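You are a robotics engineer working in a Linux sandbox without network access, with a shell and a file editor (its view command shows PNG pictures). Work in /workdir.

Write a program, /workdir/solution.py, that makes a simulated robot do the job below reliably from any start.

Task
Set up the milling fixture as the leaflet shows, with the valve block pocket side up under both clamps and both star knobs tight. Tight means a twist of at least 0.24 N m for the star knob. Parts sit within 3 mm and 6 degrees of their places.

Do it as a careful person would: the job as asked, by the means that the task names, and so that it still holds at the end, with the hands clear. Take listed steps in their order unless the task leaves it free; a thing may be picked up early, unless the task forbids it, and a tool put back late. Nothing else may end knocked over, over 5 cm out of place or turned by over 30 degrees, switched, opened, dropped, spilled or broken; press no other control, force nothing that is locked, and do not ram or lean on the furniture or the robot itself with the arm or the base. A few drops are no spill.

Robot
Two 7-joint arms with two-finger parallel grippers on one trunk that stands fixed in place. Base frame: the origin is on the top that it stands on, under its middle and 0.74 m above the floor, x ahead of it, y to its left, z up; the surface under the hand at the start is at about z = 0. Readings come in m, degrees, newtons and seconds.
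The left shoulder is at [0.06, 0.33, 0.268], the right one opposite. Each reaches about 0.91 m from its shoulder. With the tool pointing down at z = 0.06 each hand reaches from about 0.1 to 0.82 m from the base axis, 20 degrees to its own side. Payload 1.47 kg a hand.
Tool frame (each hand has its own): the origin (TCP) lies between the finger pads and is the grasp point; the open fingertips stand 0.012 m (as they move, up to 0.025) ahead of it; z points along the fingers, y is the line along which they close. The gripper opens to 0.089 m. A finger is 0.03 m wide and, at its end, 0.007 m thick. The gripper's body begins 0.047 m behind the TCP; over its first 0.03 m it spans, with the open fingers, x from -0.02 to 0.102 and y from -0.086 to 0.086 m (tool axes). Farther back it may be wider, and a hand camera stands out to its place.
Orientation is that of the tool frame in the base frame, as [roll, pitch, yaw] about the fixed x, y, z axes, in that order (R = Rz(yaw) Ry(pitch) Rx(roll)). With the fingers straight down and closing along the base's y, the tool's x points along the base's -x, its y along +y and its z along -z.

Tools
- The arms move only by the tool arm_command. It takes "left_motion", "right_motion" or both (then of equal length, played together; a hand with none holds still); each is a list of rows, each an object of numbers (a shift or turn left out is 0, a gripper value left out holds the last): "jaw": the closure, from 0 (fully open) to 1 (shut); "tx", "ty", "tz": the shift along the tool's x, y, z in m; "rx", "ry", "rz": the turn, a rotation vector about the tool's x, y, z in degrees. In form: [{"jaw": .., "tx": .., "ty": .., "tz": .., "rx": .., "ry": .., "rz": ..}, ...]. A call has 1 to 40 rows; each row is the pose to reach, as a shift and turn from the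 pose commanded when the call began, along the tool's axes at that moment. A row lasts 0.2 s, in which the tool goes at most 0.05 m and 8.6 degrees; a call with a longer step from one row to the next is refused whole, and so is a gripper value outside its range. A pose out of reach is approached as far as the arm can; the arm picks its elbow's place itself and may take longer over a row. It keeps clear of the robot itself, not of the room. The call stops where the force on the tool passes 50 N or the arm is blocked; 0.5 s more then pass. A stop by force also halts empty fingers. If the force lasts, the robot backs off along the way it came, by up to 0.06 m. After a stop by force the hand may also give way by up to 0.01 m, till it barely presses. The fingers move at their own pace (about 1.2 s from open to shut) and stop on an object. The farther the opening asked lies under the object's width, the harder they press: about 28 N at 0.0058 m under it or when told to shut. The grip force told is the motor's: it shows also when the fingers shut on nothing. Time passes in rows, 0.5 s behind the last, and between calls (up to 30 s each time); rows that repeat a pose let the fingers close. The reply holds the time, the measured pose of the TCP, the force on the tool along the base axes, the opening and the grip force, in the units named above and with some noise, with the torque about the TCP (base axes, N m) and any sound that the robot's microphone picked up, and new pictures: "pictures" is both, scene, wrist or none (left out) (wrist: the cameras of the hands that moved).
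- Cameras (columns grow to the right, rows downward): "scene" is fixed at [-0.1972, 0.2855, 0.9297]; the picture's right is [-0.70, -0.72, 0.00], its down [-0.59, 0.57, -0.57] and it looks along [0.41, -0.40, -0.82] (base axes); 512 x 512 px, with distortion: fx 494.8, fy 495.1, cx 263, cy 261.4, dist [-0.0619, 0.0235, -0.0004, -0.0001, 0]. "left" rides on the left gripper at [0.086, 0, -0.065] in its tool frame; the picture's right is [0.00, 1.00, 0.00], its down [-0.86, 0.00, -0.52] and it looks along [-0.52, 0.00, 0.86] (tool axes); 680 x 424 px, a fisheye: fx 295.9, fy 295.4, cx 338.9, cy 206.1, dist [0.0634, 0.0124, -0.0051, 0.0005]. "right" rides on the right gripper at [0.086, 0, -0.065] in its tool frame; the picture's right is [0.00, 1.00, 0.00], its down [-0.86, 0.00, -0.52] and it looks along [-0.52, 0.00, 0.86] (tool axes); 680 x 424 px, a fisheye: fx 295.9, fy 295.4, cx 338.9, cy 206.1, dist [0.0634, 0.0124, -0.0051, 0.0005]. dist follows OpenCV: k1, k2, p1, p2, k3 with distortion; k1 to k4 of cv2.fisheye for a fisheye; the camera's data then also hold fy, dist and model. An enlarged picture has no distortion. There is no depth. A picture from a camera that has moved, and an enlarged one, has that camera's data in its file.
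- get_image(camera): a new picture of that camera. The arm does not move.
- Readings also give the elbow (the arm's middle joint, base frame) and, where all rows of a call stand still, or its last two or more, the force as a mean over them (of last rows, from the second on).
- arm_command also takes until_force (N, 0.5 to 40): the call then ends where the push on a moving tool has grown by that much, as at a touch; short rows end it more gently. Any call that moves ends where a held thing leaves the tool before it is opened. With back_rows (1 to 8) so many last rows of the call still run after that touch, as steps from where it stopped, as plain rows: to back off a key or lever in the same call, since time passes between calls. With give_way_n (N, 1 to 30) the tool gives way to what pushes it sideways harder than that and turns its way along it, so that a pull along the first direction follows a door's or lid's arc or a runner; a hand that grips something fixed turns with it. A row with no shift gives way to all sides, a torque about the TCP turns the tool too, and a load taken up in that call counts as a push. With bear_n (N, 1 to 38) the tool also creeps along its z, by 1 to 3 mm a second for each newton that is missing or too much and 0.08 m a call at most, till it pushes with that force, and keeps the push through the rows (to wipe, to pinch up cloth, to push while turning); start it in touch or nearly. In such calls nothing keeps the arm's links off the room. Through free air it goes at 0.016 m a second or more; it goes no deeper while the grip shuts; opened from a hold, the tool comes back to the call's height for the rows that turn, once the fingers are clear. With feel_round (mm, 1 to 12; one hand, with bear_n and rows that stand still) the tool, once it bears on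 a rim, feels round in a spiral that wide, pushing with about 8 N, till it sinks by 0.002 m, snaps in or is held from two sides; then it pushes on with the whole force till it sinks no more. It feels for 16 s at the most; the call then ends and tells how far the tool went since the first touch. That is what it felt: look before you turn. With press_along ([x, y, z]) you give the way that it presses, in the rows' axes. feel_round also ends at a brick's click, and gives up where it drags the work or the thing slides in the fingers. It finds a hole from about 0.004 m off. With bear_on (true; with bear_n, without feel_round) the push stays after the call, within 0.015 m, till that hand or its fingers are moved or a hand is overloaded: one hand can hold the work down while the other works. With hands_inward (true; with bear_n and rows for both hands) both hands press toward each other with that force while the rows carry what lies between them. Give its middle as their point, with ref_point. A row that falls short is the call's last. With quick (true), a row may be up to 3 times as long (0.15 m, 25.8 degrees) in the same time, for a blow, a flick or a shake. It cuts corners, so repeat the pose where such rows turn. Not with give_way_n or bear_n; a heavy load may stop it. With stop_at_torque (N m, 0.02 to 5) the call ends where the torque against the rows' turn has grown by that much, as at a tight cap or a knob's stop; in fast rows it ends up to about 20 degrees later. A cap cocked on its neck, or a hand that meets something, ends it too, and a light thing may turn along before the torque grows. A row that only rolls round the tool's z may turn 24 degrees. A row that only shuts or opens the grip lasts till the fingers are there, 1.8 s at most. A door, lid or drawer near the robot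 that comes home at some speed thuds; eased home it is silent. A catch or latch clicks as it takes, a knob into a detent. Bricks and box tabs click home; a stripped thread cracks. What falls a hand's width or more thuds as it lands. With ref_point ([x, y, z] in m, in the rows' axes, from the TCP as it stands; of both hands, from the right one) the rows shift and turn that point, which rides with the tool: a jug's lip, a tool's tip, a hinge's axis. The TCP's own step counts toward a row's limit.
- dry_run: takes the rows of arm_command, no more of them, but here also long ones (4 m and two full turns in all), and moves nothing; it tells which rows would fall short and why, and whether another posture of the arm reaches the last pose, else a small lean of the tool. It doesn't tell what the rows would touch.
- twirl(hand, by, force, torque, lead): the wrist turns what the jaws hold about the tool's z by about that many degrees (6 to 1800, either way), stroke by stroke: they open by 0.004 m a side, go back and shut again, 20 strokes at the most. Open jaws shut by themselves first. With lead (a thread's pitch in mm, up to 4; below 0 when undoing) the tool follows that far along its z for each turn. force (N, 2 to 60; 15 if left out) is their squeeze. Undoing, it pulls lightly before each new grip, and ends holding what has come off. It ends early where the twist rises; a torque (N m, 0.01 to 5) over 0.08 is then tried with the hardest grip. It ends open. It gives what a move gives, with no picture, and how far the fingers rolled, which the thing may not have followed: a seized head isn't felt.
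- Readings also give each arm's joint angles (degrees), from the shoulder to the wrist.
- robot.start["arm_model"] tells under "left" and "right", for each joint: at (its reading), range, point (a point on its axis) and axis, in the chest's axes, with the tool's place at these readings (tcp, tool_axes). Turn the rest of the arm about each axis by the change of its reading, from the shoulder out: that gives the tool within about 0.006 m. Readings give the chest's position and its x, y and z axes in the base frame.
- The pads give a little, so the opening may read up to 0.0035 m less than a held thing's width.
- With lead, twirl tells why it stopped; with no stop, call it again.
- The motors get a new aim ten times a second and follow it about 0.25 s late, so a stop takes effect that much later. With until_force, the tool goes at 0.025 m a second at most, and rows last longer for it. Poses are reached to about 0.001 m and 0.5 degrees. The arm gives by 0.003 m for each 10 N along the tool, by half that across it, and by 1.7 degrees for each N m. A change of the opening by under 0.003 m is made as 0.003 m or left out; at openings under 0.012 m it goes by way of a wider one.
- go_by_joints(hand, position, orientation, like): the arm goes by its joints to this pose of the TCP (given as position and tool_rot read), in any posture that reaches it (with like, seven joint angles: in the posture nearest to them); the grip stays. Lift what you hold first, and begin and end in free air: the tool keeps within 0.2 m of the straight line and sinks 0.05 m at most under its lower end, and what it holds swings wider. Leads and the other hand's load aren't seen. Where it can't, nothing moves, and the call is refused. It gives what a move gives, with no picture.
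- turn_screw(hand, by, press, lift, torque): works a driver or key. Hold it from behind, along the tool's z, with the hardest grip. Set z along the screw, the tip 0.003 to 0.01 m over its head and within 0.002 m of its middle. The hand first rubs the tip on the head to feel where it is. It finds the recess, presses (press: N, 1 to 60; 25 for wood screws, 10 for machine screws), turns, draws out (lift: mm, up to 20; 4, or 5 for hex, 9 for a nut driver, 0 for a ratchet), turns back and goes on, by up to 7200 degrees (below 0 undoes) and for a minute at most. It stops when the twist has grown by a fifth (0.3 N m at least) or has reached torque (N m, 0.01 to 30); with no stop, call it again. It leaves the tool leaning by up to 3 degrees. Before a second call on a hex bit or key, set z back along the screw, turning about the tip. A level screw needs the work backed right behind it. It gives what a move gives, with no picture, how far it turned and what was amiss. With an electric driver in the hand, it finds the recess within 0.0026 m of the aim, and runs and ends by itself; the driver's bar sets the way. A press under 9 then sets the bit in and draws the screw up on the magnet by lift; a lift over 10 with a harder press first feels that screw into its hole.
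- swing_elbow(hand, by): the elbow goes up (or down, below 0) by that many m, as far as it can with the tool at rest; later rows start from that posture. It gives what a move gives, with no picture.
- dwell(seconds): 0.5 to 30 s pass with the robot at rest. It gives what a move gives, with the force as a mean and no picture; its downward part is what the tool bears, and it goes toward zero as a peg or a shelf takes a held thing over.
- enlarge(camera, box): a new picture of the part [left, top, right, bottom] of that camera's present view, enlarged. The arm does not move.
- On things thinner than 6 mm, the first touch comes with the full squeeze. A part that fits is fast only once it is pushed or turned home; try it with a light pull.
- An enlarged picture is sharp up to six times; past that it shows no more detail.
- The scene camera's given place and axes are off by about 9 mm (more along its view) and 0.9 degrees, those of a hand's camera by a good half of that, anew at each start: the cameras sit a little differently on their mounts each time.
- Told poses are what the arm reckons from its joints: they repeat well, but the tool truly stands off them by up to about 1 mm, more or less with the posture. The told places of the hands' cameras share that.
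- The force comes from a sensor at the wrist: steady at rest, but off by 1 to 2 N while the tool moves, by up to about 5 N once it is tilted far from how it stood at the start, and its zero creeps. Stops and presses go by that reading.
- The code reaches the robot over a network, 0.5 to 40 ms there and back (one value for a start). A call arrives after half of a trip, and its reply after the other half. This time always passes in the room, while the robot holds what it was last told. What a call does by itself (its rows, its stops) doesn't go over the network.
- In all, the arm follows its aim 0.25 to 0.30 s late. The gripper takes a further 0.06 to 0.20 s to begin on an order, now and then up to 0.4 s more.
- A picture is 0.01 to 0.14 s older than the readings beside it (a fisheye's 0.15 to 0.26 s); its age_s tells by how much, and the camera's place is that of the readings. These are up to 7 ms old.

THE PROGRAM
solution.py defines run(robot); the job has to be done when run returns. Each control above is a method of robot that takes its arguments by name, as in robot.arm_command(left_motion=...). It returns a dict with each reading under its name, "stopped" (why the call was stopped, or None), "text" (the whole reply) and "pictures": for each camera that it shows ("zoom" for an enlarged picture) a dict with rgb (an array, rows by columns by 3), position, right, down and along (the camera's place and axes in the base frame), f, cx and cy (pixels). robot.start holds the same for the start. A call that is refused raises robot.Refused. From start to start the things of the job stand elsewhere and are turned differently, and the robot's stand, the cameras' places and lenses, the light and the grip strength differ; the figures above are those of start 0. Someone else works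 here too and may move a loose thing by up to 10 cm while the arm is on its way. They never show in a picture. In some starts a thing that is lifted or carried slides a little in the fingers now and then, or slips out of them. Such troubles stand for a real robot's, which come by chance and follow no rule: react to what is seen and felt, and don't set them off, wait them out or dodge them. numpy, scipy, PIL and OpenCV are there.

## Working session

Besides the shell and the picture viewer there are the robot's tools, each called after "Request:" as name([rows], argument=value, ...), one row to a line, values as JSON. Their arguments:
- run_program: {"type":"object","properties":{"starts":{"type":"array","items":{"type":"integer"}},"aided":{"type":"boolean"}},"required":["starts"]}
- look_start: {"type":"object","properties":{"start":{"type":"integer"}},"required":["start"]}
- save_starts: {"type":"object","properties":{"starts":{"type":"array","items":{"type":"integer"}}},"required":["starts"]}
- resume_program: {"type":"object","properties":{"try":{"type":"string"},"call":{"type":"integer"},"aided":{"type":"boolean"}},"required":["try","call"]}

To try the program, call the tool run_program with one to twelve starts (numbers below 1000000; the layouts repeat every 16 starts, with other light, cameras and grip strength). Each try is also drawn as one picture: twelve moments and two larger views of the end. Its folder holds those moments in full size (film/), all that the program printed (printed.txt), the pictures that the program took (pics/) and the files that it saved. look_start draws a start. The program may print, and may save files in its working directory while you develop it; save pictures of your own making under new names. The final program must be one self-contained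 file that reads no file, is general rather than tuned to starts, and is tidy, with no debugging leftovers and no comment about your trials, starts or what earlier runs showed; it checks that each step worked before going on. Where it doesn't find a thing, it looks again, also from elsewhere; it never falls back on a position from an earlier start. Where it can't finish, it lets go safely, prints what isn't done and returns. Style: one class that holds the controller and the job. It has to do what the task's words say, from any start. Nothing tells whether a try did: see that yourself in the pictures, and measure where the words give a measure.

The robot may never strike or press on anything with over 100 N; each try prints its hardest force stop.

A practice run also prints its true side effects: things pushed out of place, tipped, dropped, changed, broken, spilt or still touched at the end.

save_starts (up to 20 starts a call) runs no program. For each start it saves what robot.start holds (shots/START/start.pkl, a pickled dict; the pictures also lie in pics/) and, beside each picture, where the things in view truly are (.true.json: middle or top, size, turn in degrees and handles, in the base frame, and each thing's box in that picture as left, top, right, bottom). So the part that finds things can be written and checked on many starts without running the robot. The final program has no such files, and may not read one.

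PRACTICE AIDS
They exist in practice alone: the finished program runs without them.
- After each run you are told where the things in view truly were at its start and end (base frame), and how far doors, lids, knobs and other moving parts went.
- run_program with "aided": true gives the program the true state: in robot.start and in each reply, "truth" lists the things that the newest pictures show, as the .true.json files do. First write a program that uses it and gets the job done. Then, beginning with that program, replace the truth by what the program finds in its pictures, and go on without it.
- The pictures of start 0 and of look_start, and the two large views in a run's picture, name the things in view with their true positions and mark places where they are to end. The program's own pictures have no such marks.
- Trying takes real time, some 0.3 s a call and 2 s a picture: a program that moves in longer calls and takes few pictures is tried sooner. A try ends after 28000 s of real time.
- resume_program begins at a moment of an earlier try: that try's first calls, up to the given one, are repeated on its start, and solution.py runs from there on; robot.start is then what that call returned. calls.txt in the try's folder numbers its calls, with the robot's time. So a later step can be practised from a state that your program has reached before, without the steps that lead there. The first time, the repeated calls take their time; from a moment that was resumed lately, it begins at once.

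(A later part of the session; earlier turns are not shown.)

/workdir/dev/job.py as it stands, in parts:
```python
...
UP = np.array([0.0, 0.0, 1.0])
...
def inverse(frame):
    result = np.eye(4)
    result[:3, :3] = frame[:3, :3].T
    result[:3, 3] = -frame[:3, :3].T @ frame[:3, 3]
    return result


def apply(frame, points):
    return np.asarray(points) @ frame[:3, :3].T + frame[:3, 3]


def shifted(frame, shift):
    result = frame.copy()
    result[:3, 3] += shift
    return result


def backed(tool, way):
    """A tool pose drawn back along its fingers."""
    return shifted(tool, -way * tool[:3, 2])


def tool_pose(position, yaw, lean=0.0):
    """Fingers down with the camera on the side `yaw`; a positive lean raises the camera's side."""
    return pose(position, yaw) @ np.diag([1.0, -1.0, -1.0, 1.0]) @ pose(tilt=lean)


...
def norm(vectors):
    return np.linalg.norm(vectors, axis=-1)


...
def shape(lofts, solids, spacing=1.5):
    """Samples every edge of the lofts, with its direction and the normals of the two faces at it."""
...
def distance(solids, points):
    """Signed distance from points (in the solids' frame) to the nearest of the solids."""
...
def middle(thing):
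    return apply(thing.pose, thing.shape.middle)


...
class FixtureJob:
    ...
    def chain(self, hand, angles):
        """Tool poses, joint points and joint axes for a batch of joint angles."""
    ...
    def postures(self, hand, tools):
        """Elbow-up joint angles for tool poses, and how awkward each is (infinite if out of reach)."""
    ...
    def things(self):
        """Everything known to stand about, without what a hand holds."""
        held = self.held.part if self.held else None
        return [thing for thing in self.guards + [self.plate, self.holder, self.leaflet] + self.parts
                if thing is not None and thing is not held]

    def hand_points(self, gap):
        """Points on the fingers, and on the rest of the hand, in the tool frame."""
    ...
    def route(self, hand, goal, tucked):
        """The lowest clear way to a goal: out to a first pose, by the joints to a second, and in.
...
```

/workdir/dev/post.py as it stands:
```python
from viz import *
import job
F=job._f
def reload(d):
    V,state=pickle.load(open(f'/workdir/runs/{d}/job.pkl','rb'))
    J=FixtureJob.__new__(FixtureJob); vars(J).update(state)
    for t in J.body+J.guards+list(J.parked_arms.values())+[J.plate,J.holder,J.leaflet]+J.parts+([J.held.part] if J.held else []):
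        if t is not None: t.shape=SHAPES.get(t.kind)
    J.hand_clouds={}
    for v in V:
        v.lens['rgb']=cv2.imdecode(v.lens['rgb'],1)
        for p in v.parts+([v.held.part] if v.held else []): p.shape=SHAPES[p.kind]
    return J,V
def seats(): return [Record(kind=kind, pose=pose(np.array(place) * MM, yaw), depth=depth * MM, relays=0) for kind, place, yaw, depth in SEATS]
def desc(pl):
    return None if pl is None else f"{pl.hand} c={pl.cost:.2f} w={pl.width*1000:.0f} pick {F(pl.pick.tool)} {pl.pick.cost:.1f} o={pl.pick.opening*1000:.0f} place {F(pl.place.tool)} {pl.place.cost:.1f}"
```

Request:
run_program(starts=[1,7,4,12])

```text
start 1: the program ran to its end; ended at 1256 s after 627 calls; force stops 0; side effects: none; picture: runs/023_start1/film.png
truly, at the start (base frame, m): rest button middle [0.421, -0.377, 0.013], turned 175.0 degrees; rest button middle [0.155, -0.341, 0.013], turned -136.0 degrees; rest button middle [0.375, -0.214, 0.013], turned -96.0 degrees; thick locating pin middle [0.214, -0.22, 0.023], turned -97.0 degrees; thin locating pin middle [0.275, -0.332, 0.029], turned -88.0 degrees; tooling ball middle [0.422, -0.208, 0.027], turned 38.0 degrees; valve block middle [0.422, 0.366, 0.012], turned 88.0 degrees; heel post middle [0.397, -0.445, 0.028], turned 2.0 degrees; strap clamp middle [0.163, 0.096, 0.006], turned -114.0 degrees; thick washer middle [0.331, -0.278, 0.032], turned -88.0 degrees; heel post middle [0.191, -0.476, 0.028], turned -95.0 degrees; strap clamp middle [0.403, 0.048, 0.006], turned 125.0 degrees; thick washer middle [0.333, -0.33, 0.032], turned -88.0 degrees; star knob middle [0.438, 0.224, 0.014], turned -160.0 degrees; star knob middle [0.196, 0.232, 0.014], turned -130.0 degrees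; leaflet middle [0.558, -0.064, 0.133], turned -88.0 degrees
truly, at the end (base frame, m): rest button middle [0.298, 0.004, 0.03], turned 126.0 degrees; rest button middle [0.28, -0.104, 0.029], turned -34.0 degrees; rest button middle [0.262, 0.004, 0.03], turned 154.0 degrees; thick locating pin middle [0.268, -0.026, 0.039], turned -107.0 degrees; thin locating pin middle [0.268, -0.076, 0.039], turned -79.0 degrees; tooling ball middle [0.336, -0.05, 0.044], turned 178.0 degrees; valve block middle [0.28, -0.05, 0.054], turned -90.0 degrees; heel post middle [0.28, 0.066, 0.045], turned 112.0 degrees; strap clamp middle [0.28, -0.14, 0.072], turned -90.0 degrees; thick washer middle [0.28, 0.034, 0.081], turned -72.0 degrees; heel post middle [0.28, -0.166, 0.045], turned -85.0 degrees; strap clamp middle [0.28, 0.04, 0.072], turned 90.0 degrees; thick washer middle [0.28, -0.134, 0.081], turned -83.0 degrees; star knob middle [0.28, -0.134, 0.098], turned 84.0 degrees; star knob middle [0.28, 0.034, 0.098], turned -138.0 degrees
The fixture is set up and both knobs are tight.
seated 15 views 95 cpu 131 {'SLIPPED': 1, 'RELAY': 1, 'NOT THERE': 1, ' feel [': 4}

start 7: the program ran to its end; ended at 241 s after 130 calls; force stops 0; side effects: none; picture: runs/023_start7/film.png
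truly, at the start (base frame, m): rest button middle [0.466, -0.346, 0.013], turned -46.0 degrees; rest button middle [0.186, -0.623, 0.013], turned 85.0 degrees; rest button middle [0.171, -0.325, 0.013], turned 179.0 degrees; thick locating pin middle [0.113, -0.568, 0.023], turned -118.0 degrees; thin locating pin middle [0.318, -0.495, 0.029], turned -81.0 degrees; tooling ball middle [0.362, -0.683, 0.027], turned 18.0 degrees; valve block middle [0.144, -0.007, 0.012], turned -41.0 degrees; heel post middle [0.136, -0.469, 0.028], turned 119.0 degrees; strap clamp middle [0.361, 0.187, 0.006], turned -22.0 degrees; thick washer middle [0.367, -0.435, 0.032], turned -81.0 degrees; heel post middle [0.326, -0.667, 0.01], turned -7.0 degrees; strap clamp middle [0.149, -0.242, 0.006], turned 93.0 degrees; thick washer middle [0.375, -0.486, 0.032], turned -81.0 degrees; star knob middle [0.305, -0.089, 0.014], turned -131.0 degrees; star knob middle [0.158, -0.16, 0.014], turned 94.0 degrees; leaflet middle [0.595, -0.301, 0.133], turned -89.0 degrees
truly, at the end (base frame, m): 
Not done: the button could not be put down. Still to be fitted: button, button, button, thick pin, thin pin, block, post, post, clamp, clamp, washer, washer, knob, knob, ball.
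seated 0 views 31 cpu 59 {'RELAY': 1, 'NO ROUTE': 15}

start 4: the program ran to its end; ended at 1281 s after 651 calls; force stops 0; side effects: none; picture: runs/023_start4/film.png
truly, at the start (base frame, m): rest button middle [0.378, -0.23, 0.013], turned -10.0 degrees; rest button middle [0.433, -0.518, 0.013], turned -74.0 degrees; rest button middle [0.089, -0.453, 0.013], turned 151.0 degrees; thick locating pin middle [0.061, -0.531, 0.006], turned -82.0 degrees; thin locating pin middle [0.173, -0.532, 0.029], turned -97.0 degrees; tooling ball middle [0.255, -0.64, 0.027], turned -75.0 degrees; valve block middle [0.158, 0.043, 0.012], turned -175.0 degrees; heel post middle [0.066, -0.624, 0.028], turned 121.0 degrees; strap clamp middle [0.239, -0.039, 0.006], turned 18.0 degrees; thick washer middle [0.238, -0.488, 0.032], turned -97.0 degrees; heel post middle [0.175, -0.324, 0.028], turned 95.0 degrees; strap clamp middle [0.249, 0.151, 0.006], turned -85.0 degrees; thick washer middle [0.231, -0.54, 0.032], turned -97.0 degrees; star knob middle [0.353, 0.019, 0.014], turned -145.0 degrees; star knob middle [0.38, -0.283, 0.014], turned -98.0 degrees; fixture parts holder middle [0.17, -0.558, 0.017], turned -97.0 degrees
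truly, at the end (base frame, m): rest button middle [0.262, -0.196, 0.03], turned 49.0 degrees; rest button middle [0.28, -0.304, 0.029], turned 46.0 degrees; rest button middle [0.298, -0.196, 0.03], turned 111.0 degrees; thin locating pin middle [0.268, -0.276, 0.039], turned 1.0 degrees; tooling ball middle [0.336, -0.25, 0.044], turned -64.0 degrees; valve block middle [0.28, -0.249, 0.054], turned -90.0 degrees; heel post middle [0.28, -0.366, 0.045], turned -139.0 degrees; strap clamp middle [0.28, -0.16, 0.072], turned 90.0 degrees; thick washer middle [0.28, -0.167, 0.081], turned -10.0 degrees; heel post middle [0.28, -0.134, 0.045], turned -135.0 degrees; strap clamp middle [0.28, -0.34, 0.072], turned -90.0 degrees; thick washer middle [0.28, -0.334, 0.081], turned -50.0 degrees; star knob middle [0.28, -0.334, 0.098], turned -150.0 degrees; star knob middle [0.28, -0.166, 0.098], turned -43.0 degrees
The fixture is set up and both knobs are tight.
seated 15 views 101 cpu 140 {'RELAY': 1, 'NOT THERE': 2, 'NOT OUT': 1, ' feel [': 2}

start 12: the program ran to its end; ended at 1232 s after 796 calls; force stops 0; side effects: none; picture: runs/023_start12/film.png
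truly, at the start (base frame, m): rest button middle [0.247, -0.578, 0.013], turned 8.0 degrees; rest button middle [0.406, -0.416, 0.013], turned -6.0 degrees; rest button middle [0.17, -0.302, 0.013], turned 30.0 degrees; thick locating pin middle [0.124, -0.461, 0.023], turned -48.0 degrees; thin locating pin middle [0.293, -0.393, 0.029], turned -95.0 degrees; tooling ball middle [0.347, -0.561, 0.027], turned 152.0 degrees; valve block middle [0.075, 0.149, 0.012], turned 90.0 degrees; heel post middle [0.325, -0.308, 0.01], turned 87.0 degrees; strap clamp middle [0.418, -0.097, 0.006], turned -23.0 degrees; thick washer middle [0.355, -0.346, 0.032], turned -95.0 degrees; heel post middle [0.402, -0.545, 0.01], turned 56.0 degrees; strap clamp middle [0.126, 0.014, 0.006], turned 40.0 degrees; thick washer middle [0.351, -0.397, 0.032], turned -95.0 degrees; star knob middle [0.591, 0.075, 0.014], turned -9.0 degrees; star knob middle [0.31, 0.091, 0.014], turned -89.0 degrees; fixture parts holder middle [0.291, -0.419, 0.017], turned -95.0 degrees
truly, at the end (base frame, m): rest button middle [0.28, -0.204, 0.03], turned 117.0 degrees; rest button middle [0.298, -0.096, 0.03], turned -6.0 degrees; rest button middle [0.262, -0.096, 0.03], turned -80.0 degrees; thick locating pin middle [0.268, -0.126, 0.039], turned -8.0 degrees; thin locating pin middle [0.268, -0.176, 0.039], turned -50.0 degrees; tooling ball middle [0.347, -0.561, 0.027], turned 152.0 degrees; valve block middle [0.28, -0.15, 0.054], turned -90.0 degrees; heel post middle [0.325, -0.308, 0.01], turned 87.0 degrees; strap clamp middle [0.418, -0.097, 0.006], turned -23.0 degrees; thick washer middle [0.421, 0.001, 0.003], turned -50.0 degrees; heel post middle [0.28, -0.034, 0.045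], turned 17.0 degrees; strap clamp middle [0.126, 0.014, 0.006], turned 40.0 degrees; thick washer middle [0.487, -0.183, 0.003], turned -144.0 degrees; star knob middle [0.591, 0.075, 0.014], turned -9.0 degrees; star knob middle [0.31, 0.091, 0.014], turned -89.0 degrees
Not done: the post cannot be grasped where it lies. Still to be fitted: post, clamp, clamp, washer, washer, knob, knob, ball.
seated 7 views 187 cpu 491 {'SLIPPED': 1, 'RELAY': 2, 'STOP J': 1, ' feel [': 2}
```

```bash
cd /workdir && W=250 ./L 023_start7 "button <" | head -30; echo; W=250 ./L 023_start12 "post <" | cut -c1-220 | head -90
```

```text
174 button <[ 168.8 -325.7   25. ] yaw -180.0 lean -0.0> (left, RELAY, 6.684, <[ 185.8 -322.7   36.4] yaw 10.0 lean -30.0>, 0.01816, <[-9.2  0.  18.5] yaw 180.0 z [0.5   0.    0.866]>)
  hover <[ 168.6 -326.3   25.1] yaw 180.0 lean -0.0> [-0.2046 -0.5909  0.059 ] {score=0.6697 share=0.706 length=102.3}
    feel_to [-0.0739 -0.0251 -0.0053] None (-1.4, -0.2, -0.3)
  grip 0.0096 0.01 27.8 (-1.3, -0.2, 0.2)
  place {tool=<[371.1 -47.5  40.9] yaw 40.0 lean 28.0> cost=0.7132 index=20 opening=0.0216 target=<[371.9 -46.8  20. ] yaw -140.0 lean -58.0>}
    NO ROUTE left <[ 185.2 -323.2   48.5] yaw 9.7 lean -29.8> <[371.1 -47.5  65.9] yaw 40.0 lean 28.0>
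  place {tool=<[269.1  -4.   40.9] yaw 20.0 lean 28.0> cost=0.8052 index=1 opening=0.0216 target=<[270.   -3.6  20. ] yaw -160.0 lean -58.0>}
    NO ROUTE left <[ 185.2 -323.2   48.5] yaw 9.7 lean -29.8> <[269.1  -4.   65.9] yaw 20.0 lean 28.0>
  place {tool=<[351.1  52.5  40.9] yaw 40.0 lean 28.0> cost=0.9062 index=38 opening=0.0216 target=<[351.9  53.2  20. ] yaw -140.0 lean -58.0>}
    NO ROUTE left <[ 185.2 -323.2   48.5] yaw 9.7 lean -29.8> <[351.1  52.5  65.9] yaw 40.0 lean 28.0>
  place {tool=<[462.   31.4  40.9] yaw -100.0 lean 28.0> cost=0.9182 index=67 opening=0.0216 target=<[461.8  30.4  20. ] yaw 80.0 lean -58.0>}
    NO ROUTE left <[ 185.2 -323.2   48.5] yaw 9.7 lean -29.8> <[462.   31.4  65.9] yaw -100.0 lean 28.0>
  place {tool=<[451.1  12.5  40.9] yaw 40.0 lean 28.0> cost=0.9304 index=56 opening=0.0216 target=<[451.9  13.2  20. ] yaw -140.0 lean -58.0>}
    NO ROUTE left <[ 185.2 -323.2   48.5] yaw 9.7 lean -29.8> <[451.1  12.5  65.9] yaw 40.0 lean 28.0>
  place None
  place {tool=<[455.8  -4.   25.2] yaw 80.0 lean 60.0> cost=3.238 index=58 opening=0.0216 target=<[457.8   7.7   8. ] yaw 80.0 z [0.174 0.985 0.   ]>}
    NO ROUTE left <[ 185.2 -323.2   48.5] yaw 9.7 lean -29.8> <[455.8  -4.   50.2] yaw 80.0 lean 60.0>
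  place {tool=<[472.2 141.1  25.2] yaw -120.0 lean 60.0> cost=3.452 index=84 opening=0.0216 target=<[466.2 130.8   8. ] yaw -120.0 z [-0.5   -0.866  0.   ]>}
    NO ROUTE left <[ 185.2 -323.2   48.5] yaw 9.7 lean -29.8> <[472.2 141.1  50.2] yaw -120.0 lean 60.0>
  place {tool=<[455.8  96.   25.2] yaw 80.0 lean 60.0> cost=3.473 index=76 opening=0.0216 target=<[457.8 107.7   8. ] yaw 80.0 z [0.174 0.985 0.   ]>}
    NO ROUTE left <[ 185.2 -323.2   48.5] yaw 9.7 lean -29.8> <[455.8  96.   50.2] yaw 80.0 lean 60.0>
  place {tool=<[378.7  75.7  25.2] yaw -140.0 lean 60.0> cost=3.709 index=47 opening=0.0216 target=<[369.6  68.    8. ] yaw -140.0 z [-0.766 -0.643  0.   ]>}
    NO ROUTE left <[ 185.2 -323.2   48.5] yaw 9.7 lean -29.8> <[378.7  75.7  50.2] yaw -140.0 lean 60.0>
  place {tool=<[455.8 196.   25.2] yaw 80.0 lean 60.0> cost=3.866 index=130 opening=0.0216 target=<[457.8 207.7   8. ] yaw 80.0 z [0.174 0.985 0.   ]>}
    NO ROUTE left <[ 185.2 -323.2   48.5] yaw 9.7 lean -29.8> <[455.8 196.   50.2] yaw 80.0 lean 60.0>
  place {tool=<[388.6 -54.9  36.9] yaw -60.0 lean -30.0> cost=0.5262 index=33 opening=0.0216 target=<[380. -40.  25.] yaw 120.0 lean -0.0>}
    NO ROUTE left <[ 185.2 -323.2   48.5] yaw 9.7 lean -29.8> <[388.6 -54.9  61.9] yaw -60.0 lean -30.0>
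  place {tool=<[373.1  49.   36.9] yaw -40.0 lean -30.0> cost=0.5697 index=52 opening=0.0216 target=<[360.  60.  25.] yaw 140.0 lean -0.0>}
    NO ROUTE left <[ 185.2 -323.2   48.5] yaw 9.7 lean -29.8> <[373.1  49.   61.9] yaw -40.0 lean -30.0>
  place {tool=<[293.1 -11.   36.9] yaw -40.0 lean -30.0> cost=0.5735 index=16 opening=0.0216 target=<[280.   0.  25.] yaw 140.0 lean -0.0>}

1000 post <[ 295.9 -309.3   10. ] yaw -179.9 lean -90.0> None
1000 post <[ 377.6 -529.5   10. ] yaw 145.7 lean -90.0> (right, direct, 5.87, <[ 415.4 -555.3   31.1] yaw -34.3 lean -35.0>, 0.032, <[-25.4   0.   43.5] yaw 0.0 lean 55.0>)
  hover <[ 378.5 -529.7   10.2] yaw 145.8 lean -90.0> [ 0.888  -0.2109  0.2281] {score=0.7536 share=1 length=199.2}
    feel_to [-0.6267 -0.0394  0.2163] None (-1.1, -1.3, -0.2)
  grip 0.0197 0.02 22.7 (-0.9, -1.4, 0.2)
  place {tool=<[263.3 -20.8  62.5] yaw -40.0 lean 55.1> cost=2.529 index=23 opening=0.0317 target=<[279.4 -34.3  16.9] yaw -40.0 z [-0.001 -0.     1.   ]>}
  in hand [-0.6974  0.5609 -0.7601  0.0202 -0.9779  0.0314] 0.6423
  in hand again [-0.6974  0.5609 -0.7601  0.0202 -0.9779  0.0314] 0.6423
  plate [-0.3568  0.23    0.    ] {score=0.5197 share=0.01662 length=23.59}
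    feel_to [0.2125 0.6105 5.0887] row 13 (right) (4, -2, -1)
  seating [-0.2764  0.2769  1.1094] {score=0.7677 share=1 length=188.3}
  seating [-0.4119  0.4536  0.6755] {score=0.7243 share=0.9635 length=200.5}
1072 post <[ 295.9 -309.3   10. ] yaw -179.9 lean -90.0> None
  BLOCKER washer <[ 354.1 -346.1   29. ] yaw -94.7 z [-0.  0.  1.]> <[ 354.1 -346.1   55.5] yaw -4.7 lean 0.0>
  hover <[ 354.1 -345.9   29.1] yaw -94.7 z [ 0. -0.  1.]> [-0.0168  0.266   0.0737] {score=0.9111 share=1 length=183.8}
    feel_to [0.6488 0.5516 0.206 ] None (0.7, -1.7, -0.2)
  grip 0.0241 0.024 23 (0.5, -1.8, -0.3)
  place {tool=<[420.    0.   26.5] yaw 40.0 lean 0.0> cost=0.04438 index=2 opening=0.0361 target=<[420.   0.   0.] yaw 40.0 z [0. 0. 1.]>}
  in hand [ 0.2459 -0.7069 -0.4073  0.0952 -1.4254 -0.0001] 0.8492
    feel_to [-0.071   0.4834  4.5947] row 9 (right) (0.3, -2, -0.2)
1132 post <[ 295.9 -309.3   10. ] yaw -179.9 lean -90.0> None
  BLOCKER washer <[ 349.8 -398.1   29. ] yaw -94.7 z [0. 0. 1.]> <[ 349.8 -398.1   55.5] yaw -14.7 lean -0.0>
  hover <[ 349.9 -397.7   29.1] yaw -94.7 z [ 0. -0.  1.]> [0.1212 0.4552 0.124 ] {score=0.9188 share=1 length=186.2}
    feel_to [0.4043 0.0732 0.9525] None (0.3, -2.1, 0)
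  grip 0.0241 0.024 22.9 (0.6, -1.1, 0.4)
  place {tool=<[400.5  80.4  27.2] yaw 40.0 lean 0.0> cost=0.03925 index=2 opening=0.0361 target=<[400.  80.   0.] yaw 40.0 z [0. 0. 1.]>}
    STOP J 1182 stopped (right hand): the held thing left the tool; the commanded pose is now the measured one <[ 462.  -153.6  120.5] yaw 17.3 lean -0.3>
  SLIPPED 1186 [ 0.4612 -0.1548  0.0964]
1194 post <[ 295.9 -309.3   10. ] yaw -179.9 lean -90.0> None
```

View /workdir/runs/023_start12/film.png

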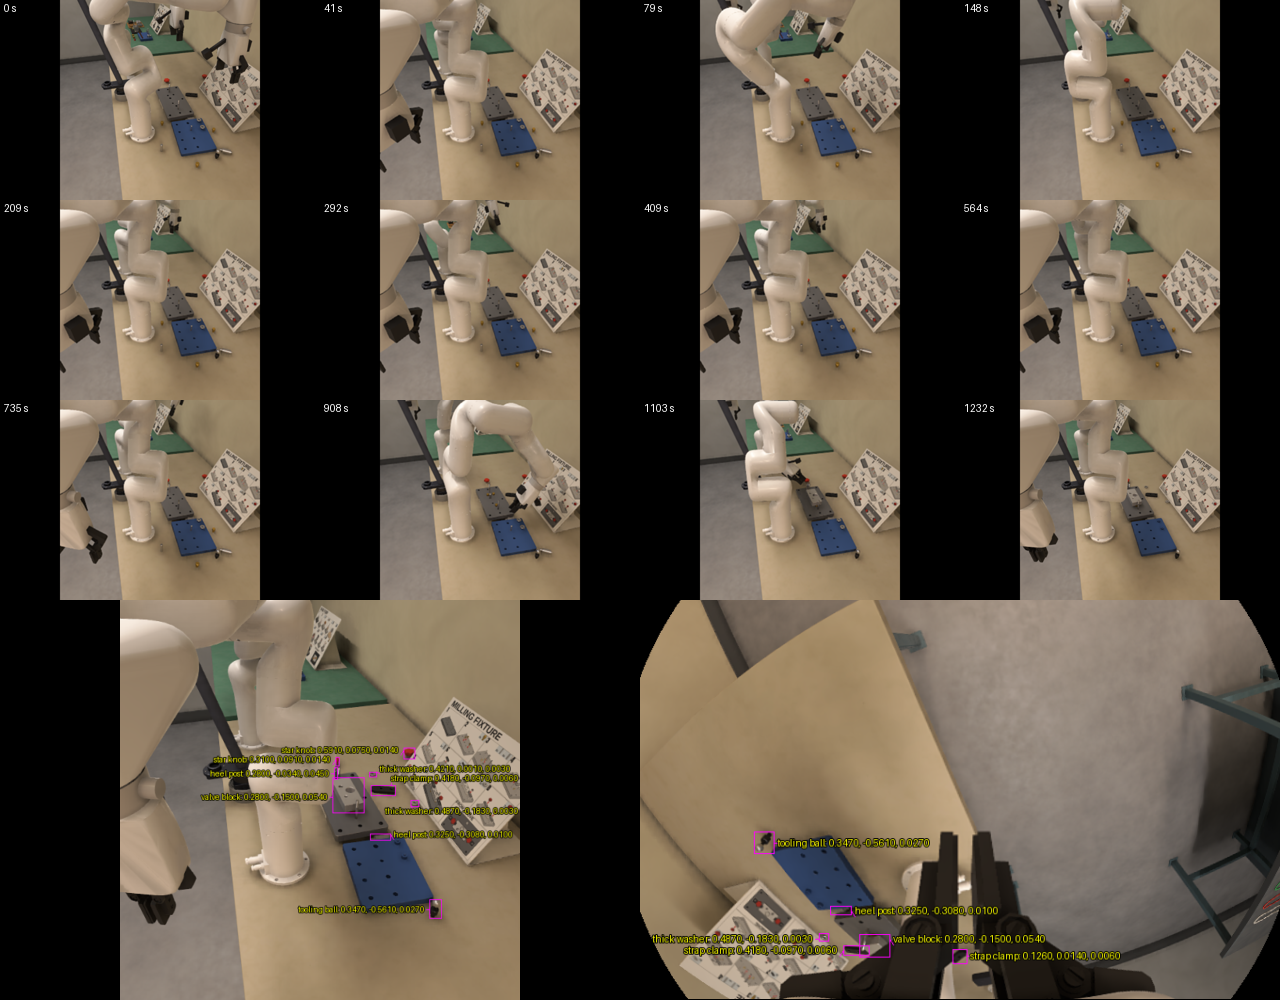

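```bash
cd /workdir && grep -v "guess\|\[snap" runs/023_start12/log.txt | sed -n '1,/^found/p' | cut -c1-170 | head -90; grep "^found" runs/023_start12/log.txt | cut -c1-150
```

```text
      [view 0 ]
      [view 1 ]
      [view 2 ]
      [view 3 ]
      [view 4 ]
      [view 5 ]
      [view 6 ]
      [view 7 ]
      [view 8 ]
      [view 9 ]
      [view 10 ]
      [view 11 ]
      [view 12 ]
survey {left=<[ 279.4 -150.6   -0.1] yaw 90.1 z [-0.     0.001  1.   ]> right=<[ 279.4 -150.3   -0.1] yaw 90.0 z [-0.001 -0.     1.   ]>} leaflet 0.9453 [ 0.5002 -0.243  
tile [ 0.28 -0.18  0.  ] 1 {'thick pin', 'knob', 'block', 'button', 'thin pin', 'post', 'washer', 'clamp', 'ball'}
      [view 13 ]
  blob [ 0.4195 -0.1027  0.025 ] 1875 True False (clamp, 1, [ 0.4175 -0.0978  0.006 ], 0.8446, 1.478) True
  blob [ 0.354  -0.3476  0.025 ] 143 False False None None
  blob [ 0.1701 -0.301   0.025 ] 244 True False (button, 1, [ 0.1693 -0.3027  0.0125], 0.8151, 1.41) True
  blob [ 0.3298 -0.3014  0.025 ] 488 True False (thick pin, 0, [ 0.3176 -0.2985  0.036 ], 0.6073, 1.166) False
  blob [ 0.2937 -0.4087  0.025 ] 16 False False None None
inspect [ 0.3298 -0.3014  0.025 ]
      [view 14 ]
  blob [ 0.3559 -0.3626  0.025 ] 288 False False None None
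  blob [ 0.3354 -0.3001  0.025 ] 295 True True (thin pin, 0, [ 0.3215 -0.2968  0.034 ], 0.6665, 1.246) True
tile [0.28 0.06 0.  ] 0.7144 {'thick pin', 'knob', 'block', 'button', 'post', 'washer', 'clamp', 'ball'}
      [view 15 ]
  blob [0.3096 0.0907 0.025 ] 1105 True False (knob, 1, [0.3093 0.0907 0.014 ], 0.8922, 1.489) True
  blob [0.1272 0.0127 0.025 ] 1738 True False (clamp, 1, [0.1256 0.0135 0.006 ], 0.8925, 1.518) True
  blob [0.0909 0.0962 0.025 ] 381 False False None None
tile [ 0.28 -0.42  0.  ] 0.5474 {'thick pin', 'knob', 'block', 'button', 'post', 'washer', 'ball'}
      [view 16 ]
  blob [ 0.4001 -0.5404  0.025 ] 650 False False None None
  blob [ 0.3255 -0.3093  0.025 ] 850 True False (post, -0, [ 0.3237 -0.3082  0.01  ], 0.6331, 1.233) False
  blob [ 0.346  -0.5642  0.025 ] 377 True False (ball, 1, [ 0.3458 -0.5616  0.0275], 0.6175, 1.227) False
  blob [ 0.4041 -0.4166  0.025 ] 229 True False (button, 1, [ 0.4047 -0.4167  0.0125], 0.7745, 1.367) True
  blob [ 0.2465 -0.5764  0.025 ] 212 True False (button, 1, [ 0.2457 -0.5787  0.0125], 0.7964, 1.392) True
  blob [ 0.3513 -0.3386  0.025 ] 519 True False (washer, 1, [ 0.3541 -0.3461  0.032 ], 0.9474, 1.608) True
  blob [ 0.3548 -0.3922  0.025 ] 486 True False (washer, 1, [ 0.3498 -0.3981  0.032 ], 0.9433, 1.603) True
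  blob [ 0.1138 -0.4655  0.025 ] 118 True False (thick pin, 1, [ 0.1232 -0.4616  0.023 ], 0.7372, 1.324) False
  blob [ 0.2913 -0.3941  0.025 ] 62 True False (thin pin, 1, [ 0.2917 -0.3934  0.029 ], 0.9062, 1.497) True
  blob [ 0.2383 -0.3077  0.025 ] 38 True False (thick pin, 0, [ 0.2473 -0.3004  0.026 ], 0.3445, 0.5883) False
inspect [ 0.2383 -0.3077  0.025 ]
      [view 17 ]
  blob [ 0.3036 -0.3071  0.025 ] 74 False False None None
inspect [ 0.346  -0.5642  0.025 ]
      [view 18 ]
  blob [ 0.4078 -0.5476  0.025 ] 582 False False None None
  blob [ 0.3323 -0.5612  0.025 ] 307 True True (ball, 1, [ 0.3459 -0.5616  0.0275], 0.7412, 1.434) True
inspect [ 0.4001 -0.5404  0.025 ]
      [view 19 ]
  blob [ 0.4082 -0.5447  0.025 ] 637 True True (post, -0, [ 0.4008 -0.5453  0.01  ], 0.4563, 1.043) True
inspect [ 0.1138 -0.4655  0.025 ]
      [view 20 ]
  blob [ 0.1155 -0.447   0.025 ] 100 True True (thick pin, 1, [ 0.1229 -0.4613  0.023 ], 0.7711, 1.527) True
tile [0.5  0.02 0.  ] 0.4076 {'post', 'block', 'knob'}
      [view 21 ]
  blob [0.5898 0.0743 0.025 ] 1086 True False (knob, 1, [0.5902 0.0746 0.014 ], 0.8821, 1.485) True
tile [0.4 0.3 0. ] 0.3458 {'post', 'block'}
      [view 22 ]
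tile [0.12 0.04 0.  ] 0.2832 {'post', 'block'}
      [view 23 ]
  blob [0.067  0.1616 0.025 ] 8727 False False None None
  blob [ 0.0554 -0.0369  0.025 ] 942 True False (block, -1, [-0.0021 -0.0171  0.012 ], 0.555, 1.145) False
inspect [0.0909 0.0962 0.025 ]
      [view 24 ]
  blob [0.0723 0.1913 0.025 ] 8634 False False None None
inspect [ 0.0554 -0.0369  0.025 ]
      [view 25 ]
inspect [0.067  0.1616 0.025 ]
      [view 26 ]
  blob [0.0673 0.1407 0.025 ] 6816 True True (block, 1, [0.0744 0.1485 0.012 ], 0.9348, 1.92) True
tile [0.14 0.36 0.  ] 0.2338 {'post'}
      [view 27 ]
  blob [0.1172 0.5985 0.025 ] 245 False False None None
  blob [0.1481 0.5719 0.025 ] 5814 False False None None
tile [ 0.18 -0.66  0.  ] 0.2013 {'post'}
      [view 28 ]
tile [ 0.46 -0.6   0.  ] 0.152 {'post'}
      [view 29 ]
  blob [ 0.5747 -0.4579  0.025 ] 19 False False None None
inspect [ 0.5747 -0.4579  0.025 ]
      [view 30 ]
  blob [ 0.5801 -0.4565  0.025 ] 131 True True (thick pin, 0, [ 0.5746 -0.4475  0.006 ], 0.2385, 0.6544) False
inspect [0.1481 0.5719 0.025 ]
      [view 31 ]
  blob [0.1267 0.6974 0.025 ] 16890 False False None None
  blob [0.0299 0.5847 0.025 ] 999 False False None None
  blob [0.2912 0.598  0.025 ] 801 False False None None
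  blob [0.056  0.5723 0.025 ] 152 True False (post, 0, [0.0539 0.5822 0.01  ], 0.3528, 0.9101) False
found clamp <[417.5 -97.8  -0. ] yaw 156.9 z [ 0. -0.  1.]> 1.478
found button <[ 169.3 -302.7   -0. ] yaw 0.0 z [0. 0. 1.]> 1.41
found thin pin <[ 344.4 -299.    34. ] yaw -144.4 z [-0.995  0.096  0.   ]> 1.246
found knob <[309.3  90.7   0. ] yaw 1.3 z [0. 0. 1.]> 1.489
found clamp <[125.6  13.5   0. ] yaw -139.9 z [-0.  0.  1.]> 1.518
found button <[ 404.7 -416.7   -0. ] yaw -0.0 z [-0.  0.  1.]> 1.367
found button <[ 245.7 -578.7   -0. ] yaw -0.0 z [-0.  0.  1.]> 1.392
found washer <[ 354.1 -346.1   29. ] yaw -94.7 z [-0.  0.  1.]> 1.608
found washer <[ 349.8 -398.1   29. ] yaw -94.7 z [0. 0. 1.]> 1.603
found thin pin <[ 291.7 -393.4    6. ] yaw -94.7 z [0. 0. 1.]> 1.497
found ball <[ 345.9 -561.6   -0. ] yaw 0.0 z [0. 0. 1.]> 1.434
found post <[ 377.6 -529.5   10. ] yaw 145.7 lean -90.0> 1.043
found thick pin <[ 122.9 -461.3   -0. ] yaw 0.0 z [ 0. -0.  1.]> 1.527
found knob <[590.2  74.6  -0. ] yaw 20.9 z [-0. -0.  1.]> 1.485
found block <[ 74.4 148.5   0. ] yaw -89.7 z [0. 0. 1.]> 1.92
```

```bash
cd /workdir && W=250 ./L 023_start7 "button <" | tail -5; cd dev; cat > t20.py <<'E'
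from post import *
J,V=reload('023_start7')
start=tool_pose((0.1852,-0.3232,0.0485),9.7,-29.8); goal=tool_pose((0.3711,-0.0475,0.0659),40,28)
a=J.postures('left',[start])[0][0]; print(a.round())
J.state=dict(J.state); J.state['left_position']=start[:3,3]; J.state['left_tool_rot']=Rotation.from_matrix(start[:3,:3]).as_euler('xyz',degrees=True)
J.state['left_joint angles']=a; J.state['left_finger_gap']=0.01
J.parts=[p for p in J.parts if norm(middle(p)[:2]-(0.169,-0.326))>0.03]
cloud=np.concatenate(J.hand_points(0.01))
def who(t):
    d={th.kind:distance(th.shape.solids,apply(inverse(th.pose)@t,cloud)).min() for th in J.things()+[J.parked_arms['right']]}
    k=min(d,key=d.get); return k,round(d[k]*1000)
print(who(start))
for h in (0.03,0.06,0.1,0.15,0.2):
    t=backed(start,h/0.86); print(h,who(t),J.postures('left',[t])[1],who(shifted(start,UP*h)))
for h in (0.03,0.06,0.1,0.15):
  t=backed(start,h/0.86); g=backed(goal,h/0.86)
  b=J.postures('left',[g])[0][0]
  way=J.chain('left',a+np.linspace(0,1,12)[:,None]*(b-a))[0]
  s=np.linspace(0,1,12)[:,None]
  way[:,:3,3]+=(1-s)*(t[:3,3]-way[0,:3,3])
  print(h,b.round(),[who(w) for w in way])
print(J.route('left',goal,False) is not None, J.route('left',goal,True) is not None)
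E
python3 t20.py
```

```text
  place {tool=<[288.6  14.9  36.9] yaw 60.0 lean -30.0> cost=0.7143 index=3 opening=0.0216 target=<[280.   0.  25.] yaw -120.0 lean -0.0>}
    NO ROUTE left <[ 185.2 -323.2   48.5] yaw 9.7 lean -29.8> <[288.6  14.9  61.9] yaw 60.0 lean -30.0>
  place {tool=<[273.1  89.   36.9] yaw -40.0 lean -30.0> cost=0.7617 index=124 opening=0.0216 target=<[260. 100.  25.] yaw 140.0 lean -0.0>}
    NO ROUTE left <[ 185.2 -323.2   48.5] yaw 9.7 lean -29.8> <[273.1  89.   61.9] yaw -40.0 lean -30.0>
    feel_to [ 0.5 -0.3 37. ] row 4 (left) (-0.8, 0, 0.6)
[70. 56.  0. 65. 32. 68. 65.]
('plate', 5)
0.03 ('right arm guard', -1) [0.1611] ('right arm guard', -11)
0.06 ('right arm guard', 2) [0.161] ('right arm guard', -25)
0.1 ('right arm guard', 25) [0.1618] ('right arm guard', -32)
0.15 ('right arm guard', 43) [2.0639] ('right arm guard', -32)
0.2 ('right arm guard', 71) [inf] ('right arm guard', -39)
0.03 [ 63.  19.   0. 117. -34.  56. 125.] [('right arm guard', -1), ('plate', 8), ('plate', 8), ('plate', 12), ('plate', 13), ('plate', 10), ('plate', 1), ('plate', 21), ('plate', 21), ('plate', 27), ('plate', 40), ('knob', 59)]
0.06 [ 65.  16.   0. 115. -31.  61. 124.] [('right arm guard', 2), ('right arm guard', 14), ('right arm guard', 28), ('right arm guard', 44), ('plate', 33), ('plate', 13), ('plate', 1), ('plate', 16), ('plate', 39), ('plate', 56), ('plate', 64), ('knob', 76)]
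0.1 [ 68.  14.   0. 111. -29.  67. 122.] [('right arm guard', 25), ('right arm guard', 30), ('right arm guard', 38), ('right arm guard', 48), ('plate', 51), ('plate', 39), ('plate', 36), ('plate', 35), ('plate', 43), ('plate', 60), ('right arm guard', 75), ('right arm guard', 81)]
0.15 [ 72.  13.   0. 104. -27.  76. 121.] [('right arm guard', 43), ('right arm guard', 51), ('right arm guard', 52), ('right arm guard', 55), ('right arm guard', 60), ('right arm guard', 68), ('right arm guard', 75), ('right arm guard', 65), ('right arm guard', 56), ('right arm guard', 51), ('right arm guard', 51), ('right arm guard', 55)]
False False
```

```bash
cd /workdir && sed -n '/view 13 /,/view 15 /p' runs/023_start12/log.txt | cut -c1-170 | head -60; grep -n "NOT \|SLIPPED\|STOP" runs/023_start{1,4}/log.txt | cut -c1-420
```

```text
      [view 13 ]
      guess clamp 1 [ 0.4175 -0.0978  0.006 ] {score=0.8446 share=1 length=346.1} 0.9973 1.478
      guess clamp 1 [ 0.4175 -0.0978  0.006 ] {score=0.4904 share=1 length=342.8} 0.9616 1.109
      guess post -1 [ 0.431  -0.1086  0.028 ] {score=0.395 share=1 length=222.7} 0.3475 0.7504
      guess thick pin 0 [ 0.4356 -0.0957  0.006 ] {score=0.4045 share=1 length=115.4} 0.3325 0.7278
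      guess thick pin -0 [ 0.4293 -0.1106  0.006 ] {score=0.389 share=1 length=115.4} 0.3075 0.7022
      guess block -1 [ 0.4416 -0.0553  0.012 ] {score=0.393 share=0.4374 length=242.6} 0.8879 0.968
      guess thin pin 0 [ 0.438  -0.0938  0.004 ] {score=0.423 share=1 length=94.25} 0.2319 0.698
      guess post 0 [ 0.4315 -0.1083  0.01  ] {score=0.3088 share=1 length=205.6} 0.4702 0.7101
      guess ball 0 [ 0.4076 -0.0889  0.009 ] {score=0.2567 share=1 length=232.5} 0.4399 0.6508
  blob [ 0.4195 -0.1027  0.025 ] 1875 True False (clamp, 1, [ 0.4175 -0.0978  0.006 ], 0.8446, 1.478) True
  blob [ 0.354  -0.3476  0.025 ] 143 False False None None
      guess button 1 [ 0.1693 -0.3027  0.0125] {score=0.8151 share=1 length=129.7} 1 1.41
      guess button -1 [ 0.1667 -0.3072  0.0125] {score=0.5879 share=1 length=162} 1 1.192
      guess button 0 [ 0.1627 -0.3126  0.008 ] {score=0.4653 share=0.8454 length=117} 0.9669 1.043
      guess button 0 [ 0.1621 -0.3117  0.008 ] {score=0.4503 share=0.8434 length=115.2} 0.9749 1.03
  blob [ 0.1701 -0.301   0.025 ] 244 True False (button, 1, [ 0.1693 -0.3027  0.0125], 0.8151, 1.41) True
      guess thick pin -0 [ 0.3175 -0.2997  0.036 ] {score=0.5856 share=1 length=112.8} 0.8461 1.113
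      guess thick pin 0 [ 0.3176 -0.2985  0.036 ] {score=0.6073 share=1 length=112} 0.9233 1.166
      guess thin pin -0 [ 0.3271 -0.3033  0.004 ] {score=0.4861 share=1 length=92.87} 0.4697 0.8557
      guess thin pin 0 [ 0.3176 -0.3016  0.034 ] {score=0.559 share=1 length=92.69} 0.6213 0.9891
      guess thick pin -0 [ 0.3326 -0.3137  0.006 ] {score=0.4323 share=0.8846 length=97.77} 0.5973 0.8549
      guess thin pin -0 [ 0.3338 -0.3131  0.004 ] {score=0.5018 share=0.941 length=82.83} 0.5195 0.8867
      guess thin pin -0 [ 0.3176 -0.3016  0.034 ] {score=0.5586 share=1 length=92.69} 0.6396 0.996
      guess post 0 [ 0.3198 -0.2967  0.04  ] {score=0.4409 share=1 length=193.3} 1 1.052
      guess washer 1 [ 0.337  -0.3018  0.033 ] {score=0.3284 share=1 length=201.3} 0.4743 0.7305
  blob [ 0.3298 -0.3014  0.025 ] 488 True False (thick pin, 0, [ 0.3176 -0.2985  0.036 ], 0.6073, 1.166) False
  blob [ 0.2937 -0.4087  0.025 ] 16 False False None None
inspect [ 0.3298 -0.3014  0.025 ]
      [view 14 ]
  blob [ 0.3559 -0.3626  0.025 ] 288 False False None None
      guess thin pin 0 [ 0.3215 -0.2975  0.034 ] {score=0.6493 share=1 length=85.08} 0.9354 1.228
      guess thick pin -0 [ 0.3217 -0.2941  0.036 ] {score=0.5713 share=1 length=97.41} 0.9577 1.05
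      guess thick pin 0 [ 0.3217 -0.2943  0.036 ] {score=0.6299 share=1 length=97.38} 0.9581 1.109
      guess thin pin 0 [ 0.3215 -0.2968  0.034 ] {score=0.6665 share=1 length=85.05} 0.9434 1.246
      guess thick pin 0 [ 0.3318 -0.3076  0.006 ] {score=0.507 share=1 length=97.57} 0.8406 0.9837
      guess thick pin 0 [ 0.3184 -0.3103  0.006 ] {score=0.3521 share=1 length=97.68} 0.8488 0.7834
      guess thick pin 1 [ 0.3382 -0.2961  0.023 ] {score=0.2657 share=0.7013 length=74.25} 0.3511 0.4093
      guess post 0 [ 0.3259 -0.2967  0.04  ] {score=0.4379 share=1 length=170.5} 1 0.9109
  blob [ 0.3354 -0.3001  0.025 ] 295 True True (thin pin, 0, [ 0.3215 -0.2968  0.034 ], 0.6665, 1.246) True
tile [0.28 0.06 0.  ] 0.7144 {'thick pin', 'knob', 'block', 'button', 'post', 'washer', 'clamp', 'ball'}
      [view 15 ]
runs/023_start1/log.txt:348:    STOP 397.6 stopped in row 3 (left hand): it sank and bears again, or is held from two sides; the commanded pose is now the measured one <[267.  -26.4  56.7] yaw -80.0 lean -0.2>
runs/023_start1/log.txt:357:    NOT THERE left <[ 275.5 -334.6   92.6] yaw -78.3 lean 0.1> <[ 275.2 -333.1   89.6] yaw -78.0 lean 0.0> (68.9, 57, 6.3, 53.2, -5.7, 70, -3.9) 
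runs/023_start1/log.txt:369:    STOP 443.3 stopped in row 3 (left hand): it sank and bears again, or is held from two sides; the commanded pose is now the measured one <[267.3 -74.8  58.7] yaw -69.9 lean 2.0>
runs/023_start1/log.txt:438:    STOP 596.1 stopped in row 4 (right hand): the held thing left the tool; the commanded pose is now the measured one <[379.1  50.6 125.6] yaw 118.1 lean -0.2>
runs/023_start1/log.txt:439:  SLIPPED 599.6 [0.3796 0.0498 0.1043]
runs/023_start1/log.txt:534:    STOP 796.4 stopped in row 3 (right hand): it sank and bears again, or is held from two sides; the commanded pose is now the measured one <[280.4  34.6 121.3] yaw 60.3 lean 0.5>
runs/023_start4/log.txt:544:    NOT THERE left <[ 379.5 -285.6   66.1] yaw 174.1 lean 0.2> <[ 378.4 -283.6   63.4] yaw 173.9 lean -0.0> (60.4, 56.7, 3.9, 58.1, -3.2, 65.1, -122) 
runs/023_start4/log.txt:595:    NOT OUT left <[ 278.4 -330.3  144.3] yaw -180.0 lean 0.2> <[ 258.3 -267.3  219.3] yaw -180.0 lean 0.2>
runs/023_start4/log.txt:596:    NOT THERE left <[ 278.4 -330.3  144.3] yaw -180.0 lean 0.2> <[-129.9  659.   340. ] yaw 19.4 lean 0.0> (60.1, 56.7, 26.1, 48.6, -21.8, 78.5, -100.3) 
```

```bash
cd /workdir && sed -n '535,600p' runs/023_start4/log.txt | grep -v "\[view\|\[snap" | cut -c1-260; grep -n "" runs/023_start4/calls.txt | sed -n '545,575p' | cut -c1-200
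```

```text
  plate [-0.0878 -0.4065  0.    ] {score=0.7895 share=0.0735 length=117.3}
    feel_to [ 1.1332 -0.3037  5.5673] stopped in row 14 (right hand): the force on the tool change (2.1, 1.6, -0.9)
  seating [ 0.0184 -0.0263  0.3604] {score=0.7298 share=0.9003 length=134.3}
  seating [0.4949 0.197  0.776 ] {score=0.7954 share=0.8927 length=140.2}
776.7 knob <[ 378.4 -283.6   -0. ] yaw 53.9 z [-0.  0.  1.]> (left, direct, 1.542, <[ 378.4 -283.6   38.4] yaw 173.9 lean -0.0>, 0.0517, <[-0.   0.  38.4] yaw 0.0 lean 0.0>)
    NOT THERE left <[ 379.5 -285.6   66.1] yaw 174.1 lean 0.2> <[ 378.4 -283.6   63.4] yaw 173.9 lean -0.0> (60.4, 56.7, 3.9, 58.1, -3.2, 65.1, -122) 
  hover <[ 378.6 -283.4    0.1] yaw 51.9 z [-0. -0.  1.]> [0.177  0.1795 0.0929] {score=0.7305 share=0.9761 length=194.6}
    feel_to [0.1822 0.1757 0.3476] None (-0.2, -0.2, 0.6)
  grip 0.0346 0.0347 27.5 (-0.4, -0.5, 1.1)
  place {tool=<[ 278.9 -166.2  122.5] yaw -70.0 lean -0.0> cost=0.0161 index=20 opening=0.0516 target=<[ 279.  -166.4   83.9] yaw -70.0 z [ 0.001 -0.001  1.   ]>}
  in hand [ 0.2666  0.4735 -0.1398 -0.051   0.0444  0.034 ] 0.7322
  plate [ 0.1961 -0.0438 -0.    ] {score=0.7222 share=0.04537 length=74.86}
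    feel_to [ 0.4671 -0.8143 12.7137] stopped in row 8 (left hand): the force on the tool changed  (-0.2, -0.2, 0.8)
    feel [-0.2329 -0.5143  7.2137] 0.0, 1.0]]
    twirl 904.7 <[ 280.5 -166.4  127.6] yaw 128.8 lean -0.2> 0.0515 0]]|fingers rolled: 1060.0|strokes: 7
  seating [-0.3481  0.2805  3.5646] {score=0.7372 share=1 length=200.6}
    twirl 970.6 <[ 279.4 -166.3  123. ] yaw 98.4 lean 0.0> 0.0515 0]]|fingers rolled: 930.0|strokes: 6
  seating [-0.1309  0.3882  0.4524] {score=0.747 share=1 length=197.7}
    twirl 1010 <[ 279.8 -166.   122.9] yaw -72.9 lean -0.2> 0.0515 0]]|fingers rolled: 222.0|strokes: 4|stopped: the twist at the wrist rose to the torque asked for
  seating [ 0.1535 -0.4524 -0.1071] {score=0.825 share=1 length=198.9}
1014 knob <[351.3  19.1  -0. ] yaw 5.0 z [-0.  0.  1.]> (left, direct, 2.032, <[351.3  19.1  29.3] yaw -55.0 lean 0.0>, 0.0517, <[-0.   0.  29.3] yaw 0.0 lean 0.0>)
  hover <[352.1  18.6   0. ] yaw 5.1 z [0. 0. 1.]> [ 0.8532 -0.4834  0.02  ] {score=0.8551 share=1 length=197.1}
    feel_to [ 0.0857  0.4842 -0.2744] None (-0.6, 0.4, 1)
  grip 0.0346 0.0347 27.8 (-0.6, 0, 1.3)
  place {tool=<[ 279.1 -334.5  113.8] yaw -20.0 lean -0.1> cost=1.047 index=25 opening=0.0516 target=<[ 278.9 -334.4   83.8] yaw -20.0 z [ 0.001 -0.001  1.   ]>}
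  in hand [ 0.3293  0.3727 -0.8283  0.0084  0.0949 -0.0474] 0.6523
  plate [-0.3864  0.1772  0.    ] {score=0.5978 share=0.02572 length=39.82}
    feel_to [ 1.6941 -0.4189 13.4377] stopped in row 9 (left hand): the force on the tool changed  (1.7, -4.3, 0)
    feel [ 1.3941 -0.4189  6.5377] 01, 0.0001, 1.0]]
    twirl 1126 <[ 280.  -333.2  117.3] yaw 121.7 lean -0.0> 0.0511 0]]|fingers rolled: 1120.0|strokes: 7
  seating [0.0048 0.2962 3.7361] {score=0.764 share=1 length=201.4}
    twirl 1194 <[ 279.5 -333.7  114.6] yaw 121.8 lean 0.0> 0.0511 0]]|fingers rolled: 900.0|strokes: 6
  seating [-0.1015  0.4055  0.4876] {score=0.7529 share=1 length=200.3}
    twirl 1224 <[ 280.  -333.9  113.2] yaw -180.0 lean 0.2> 0.0511 0]]|fingers rolled: 133.0|strokes: 3|stopped: the twist at the wrist rose to the torque asked for
  seating [-0.4001 -0.2255  0.138 ] {score=0.6899 share=1 length=202.7}
1228 ball <[ 254.3 -640.9    0. ] yaw -0.0 z [ 0. -0.  1.]> (right, direct, 2.176, <[ 257.4 -641.4   42.6] yaw -10.0 lean -10.0>, 0.02802, <[ 4.3  0.  42.4] yaw 0.0 lean -10.0>)
    NOT OUT left <[ 278.4 -330.3  144.3] yaw -180.0 lean 0.2> <[ 258.3 -267.3  219.3] yaw -180.0 lean 0.2>
    NOT THERE left <[ 278.4 -330.3  144.3] yaw -180.0 lean 0.2> <[-129.9  659.   340. ] yaw 19.4 lean 0.0> (60.1, 56.7, 26.1, 48.6, -21.8, 78.5, -100.3) 
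  hover <[ 254.5 -640.9    0.2] yaw -0.0 z [-0. -0.  1.]> [ 0.1648 -0.0082  0.1495] {score=0.6701 share=1 length=233.6}
    feel_to [0.332  0.4137 0.3948] None (-0.2, -0.6, -0.3)
545:545 796.4 s arm_command
546:546 801.4 s arm_command
547:547 802.4 s dwell
548:548 802.4 s enlarge
549:549 804.1 s arm_command
550:550 804.8 s arm_command
551:551 806.1 s arm_command
552:552 806.9 s arm_command
553:553 807.6 s arm_command
554:554 809.0 s arm_command
555:555 809.9 s arm_command
556:556 814.3 s arm_command
557:557 815.3 s dwell
558:558 815.3 s enlarge
559:559 817.2 s arm_command
560:560 818.0 s arm_command
561:561 820.2 s arm_command
562:562 821.2 s dwell
563:563 838.3 s arm_command
564:564 904.7 s twirl
565:565 905.7 s dwell
566:566 905.7 s enlarge
567:567 907.7 s arm_command
568:568 970.6 s twirl
569:569 971.6 s dwell
570:570 971.6 s enlarge
571:571 973.7 s arm_command
572:572 974.4 s arm_command
573:573 1010.1 s twirl
574:574 1011.1 s dwell
575:575 1011.1 s enlarge
```

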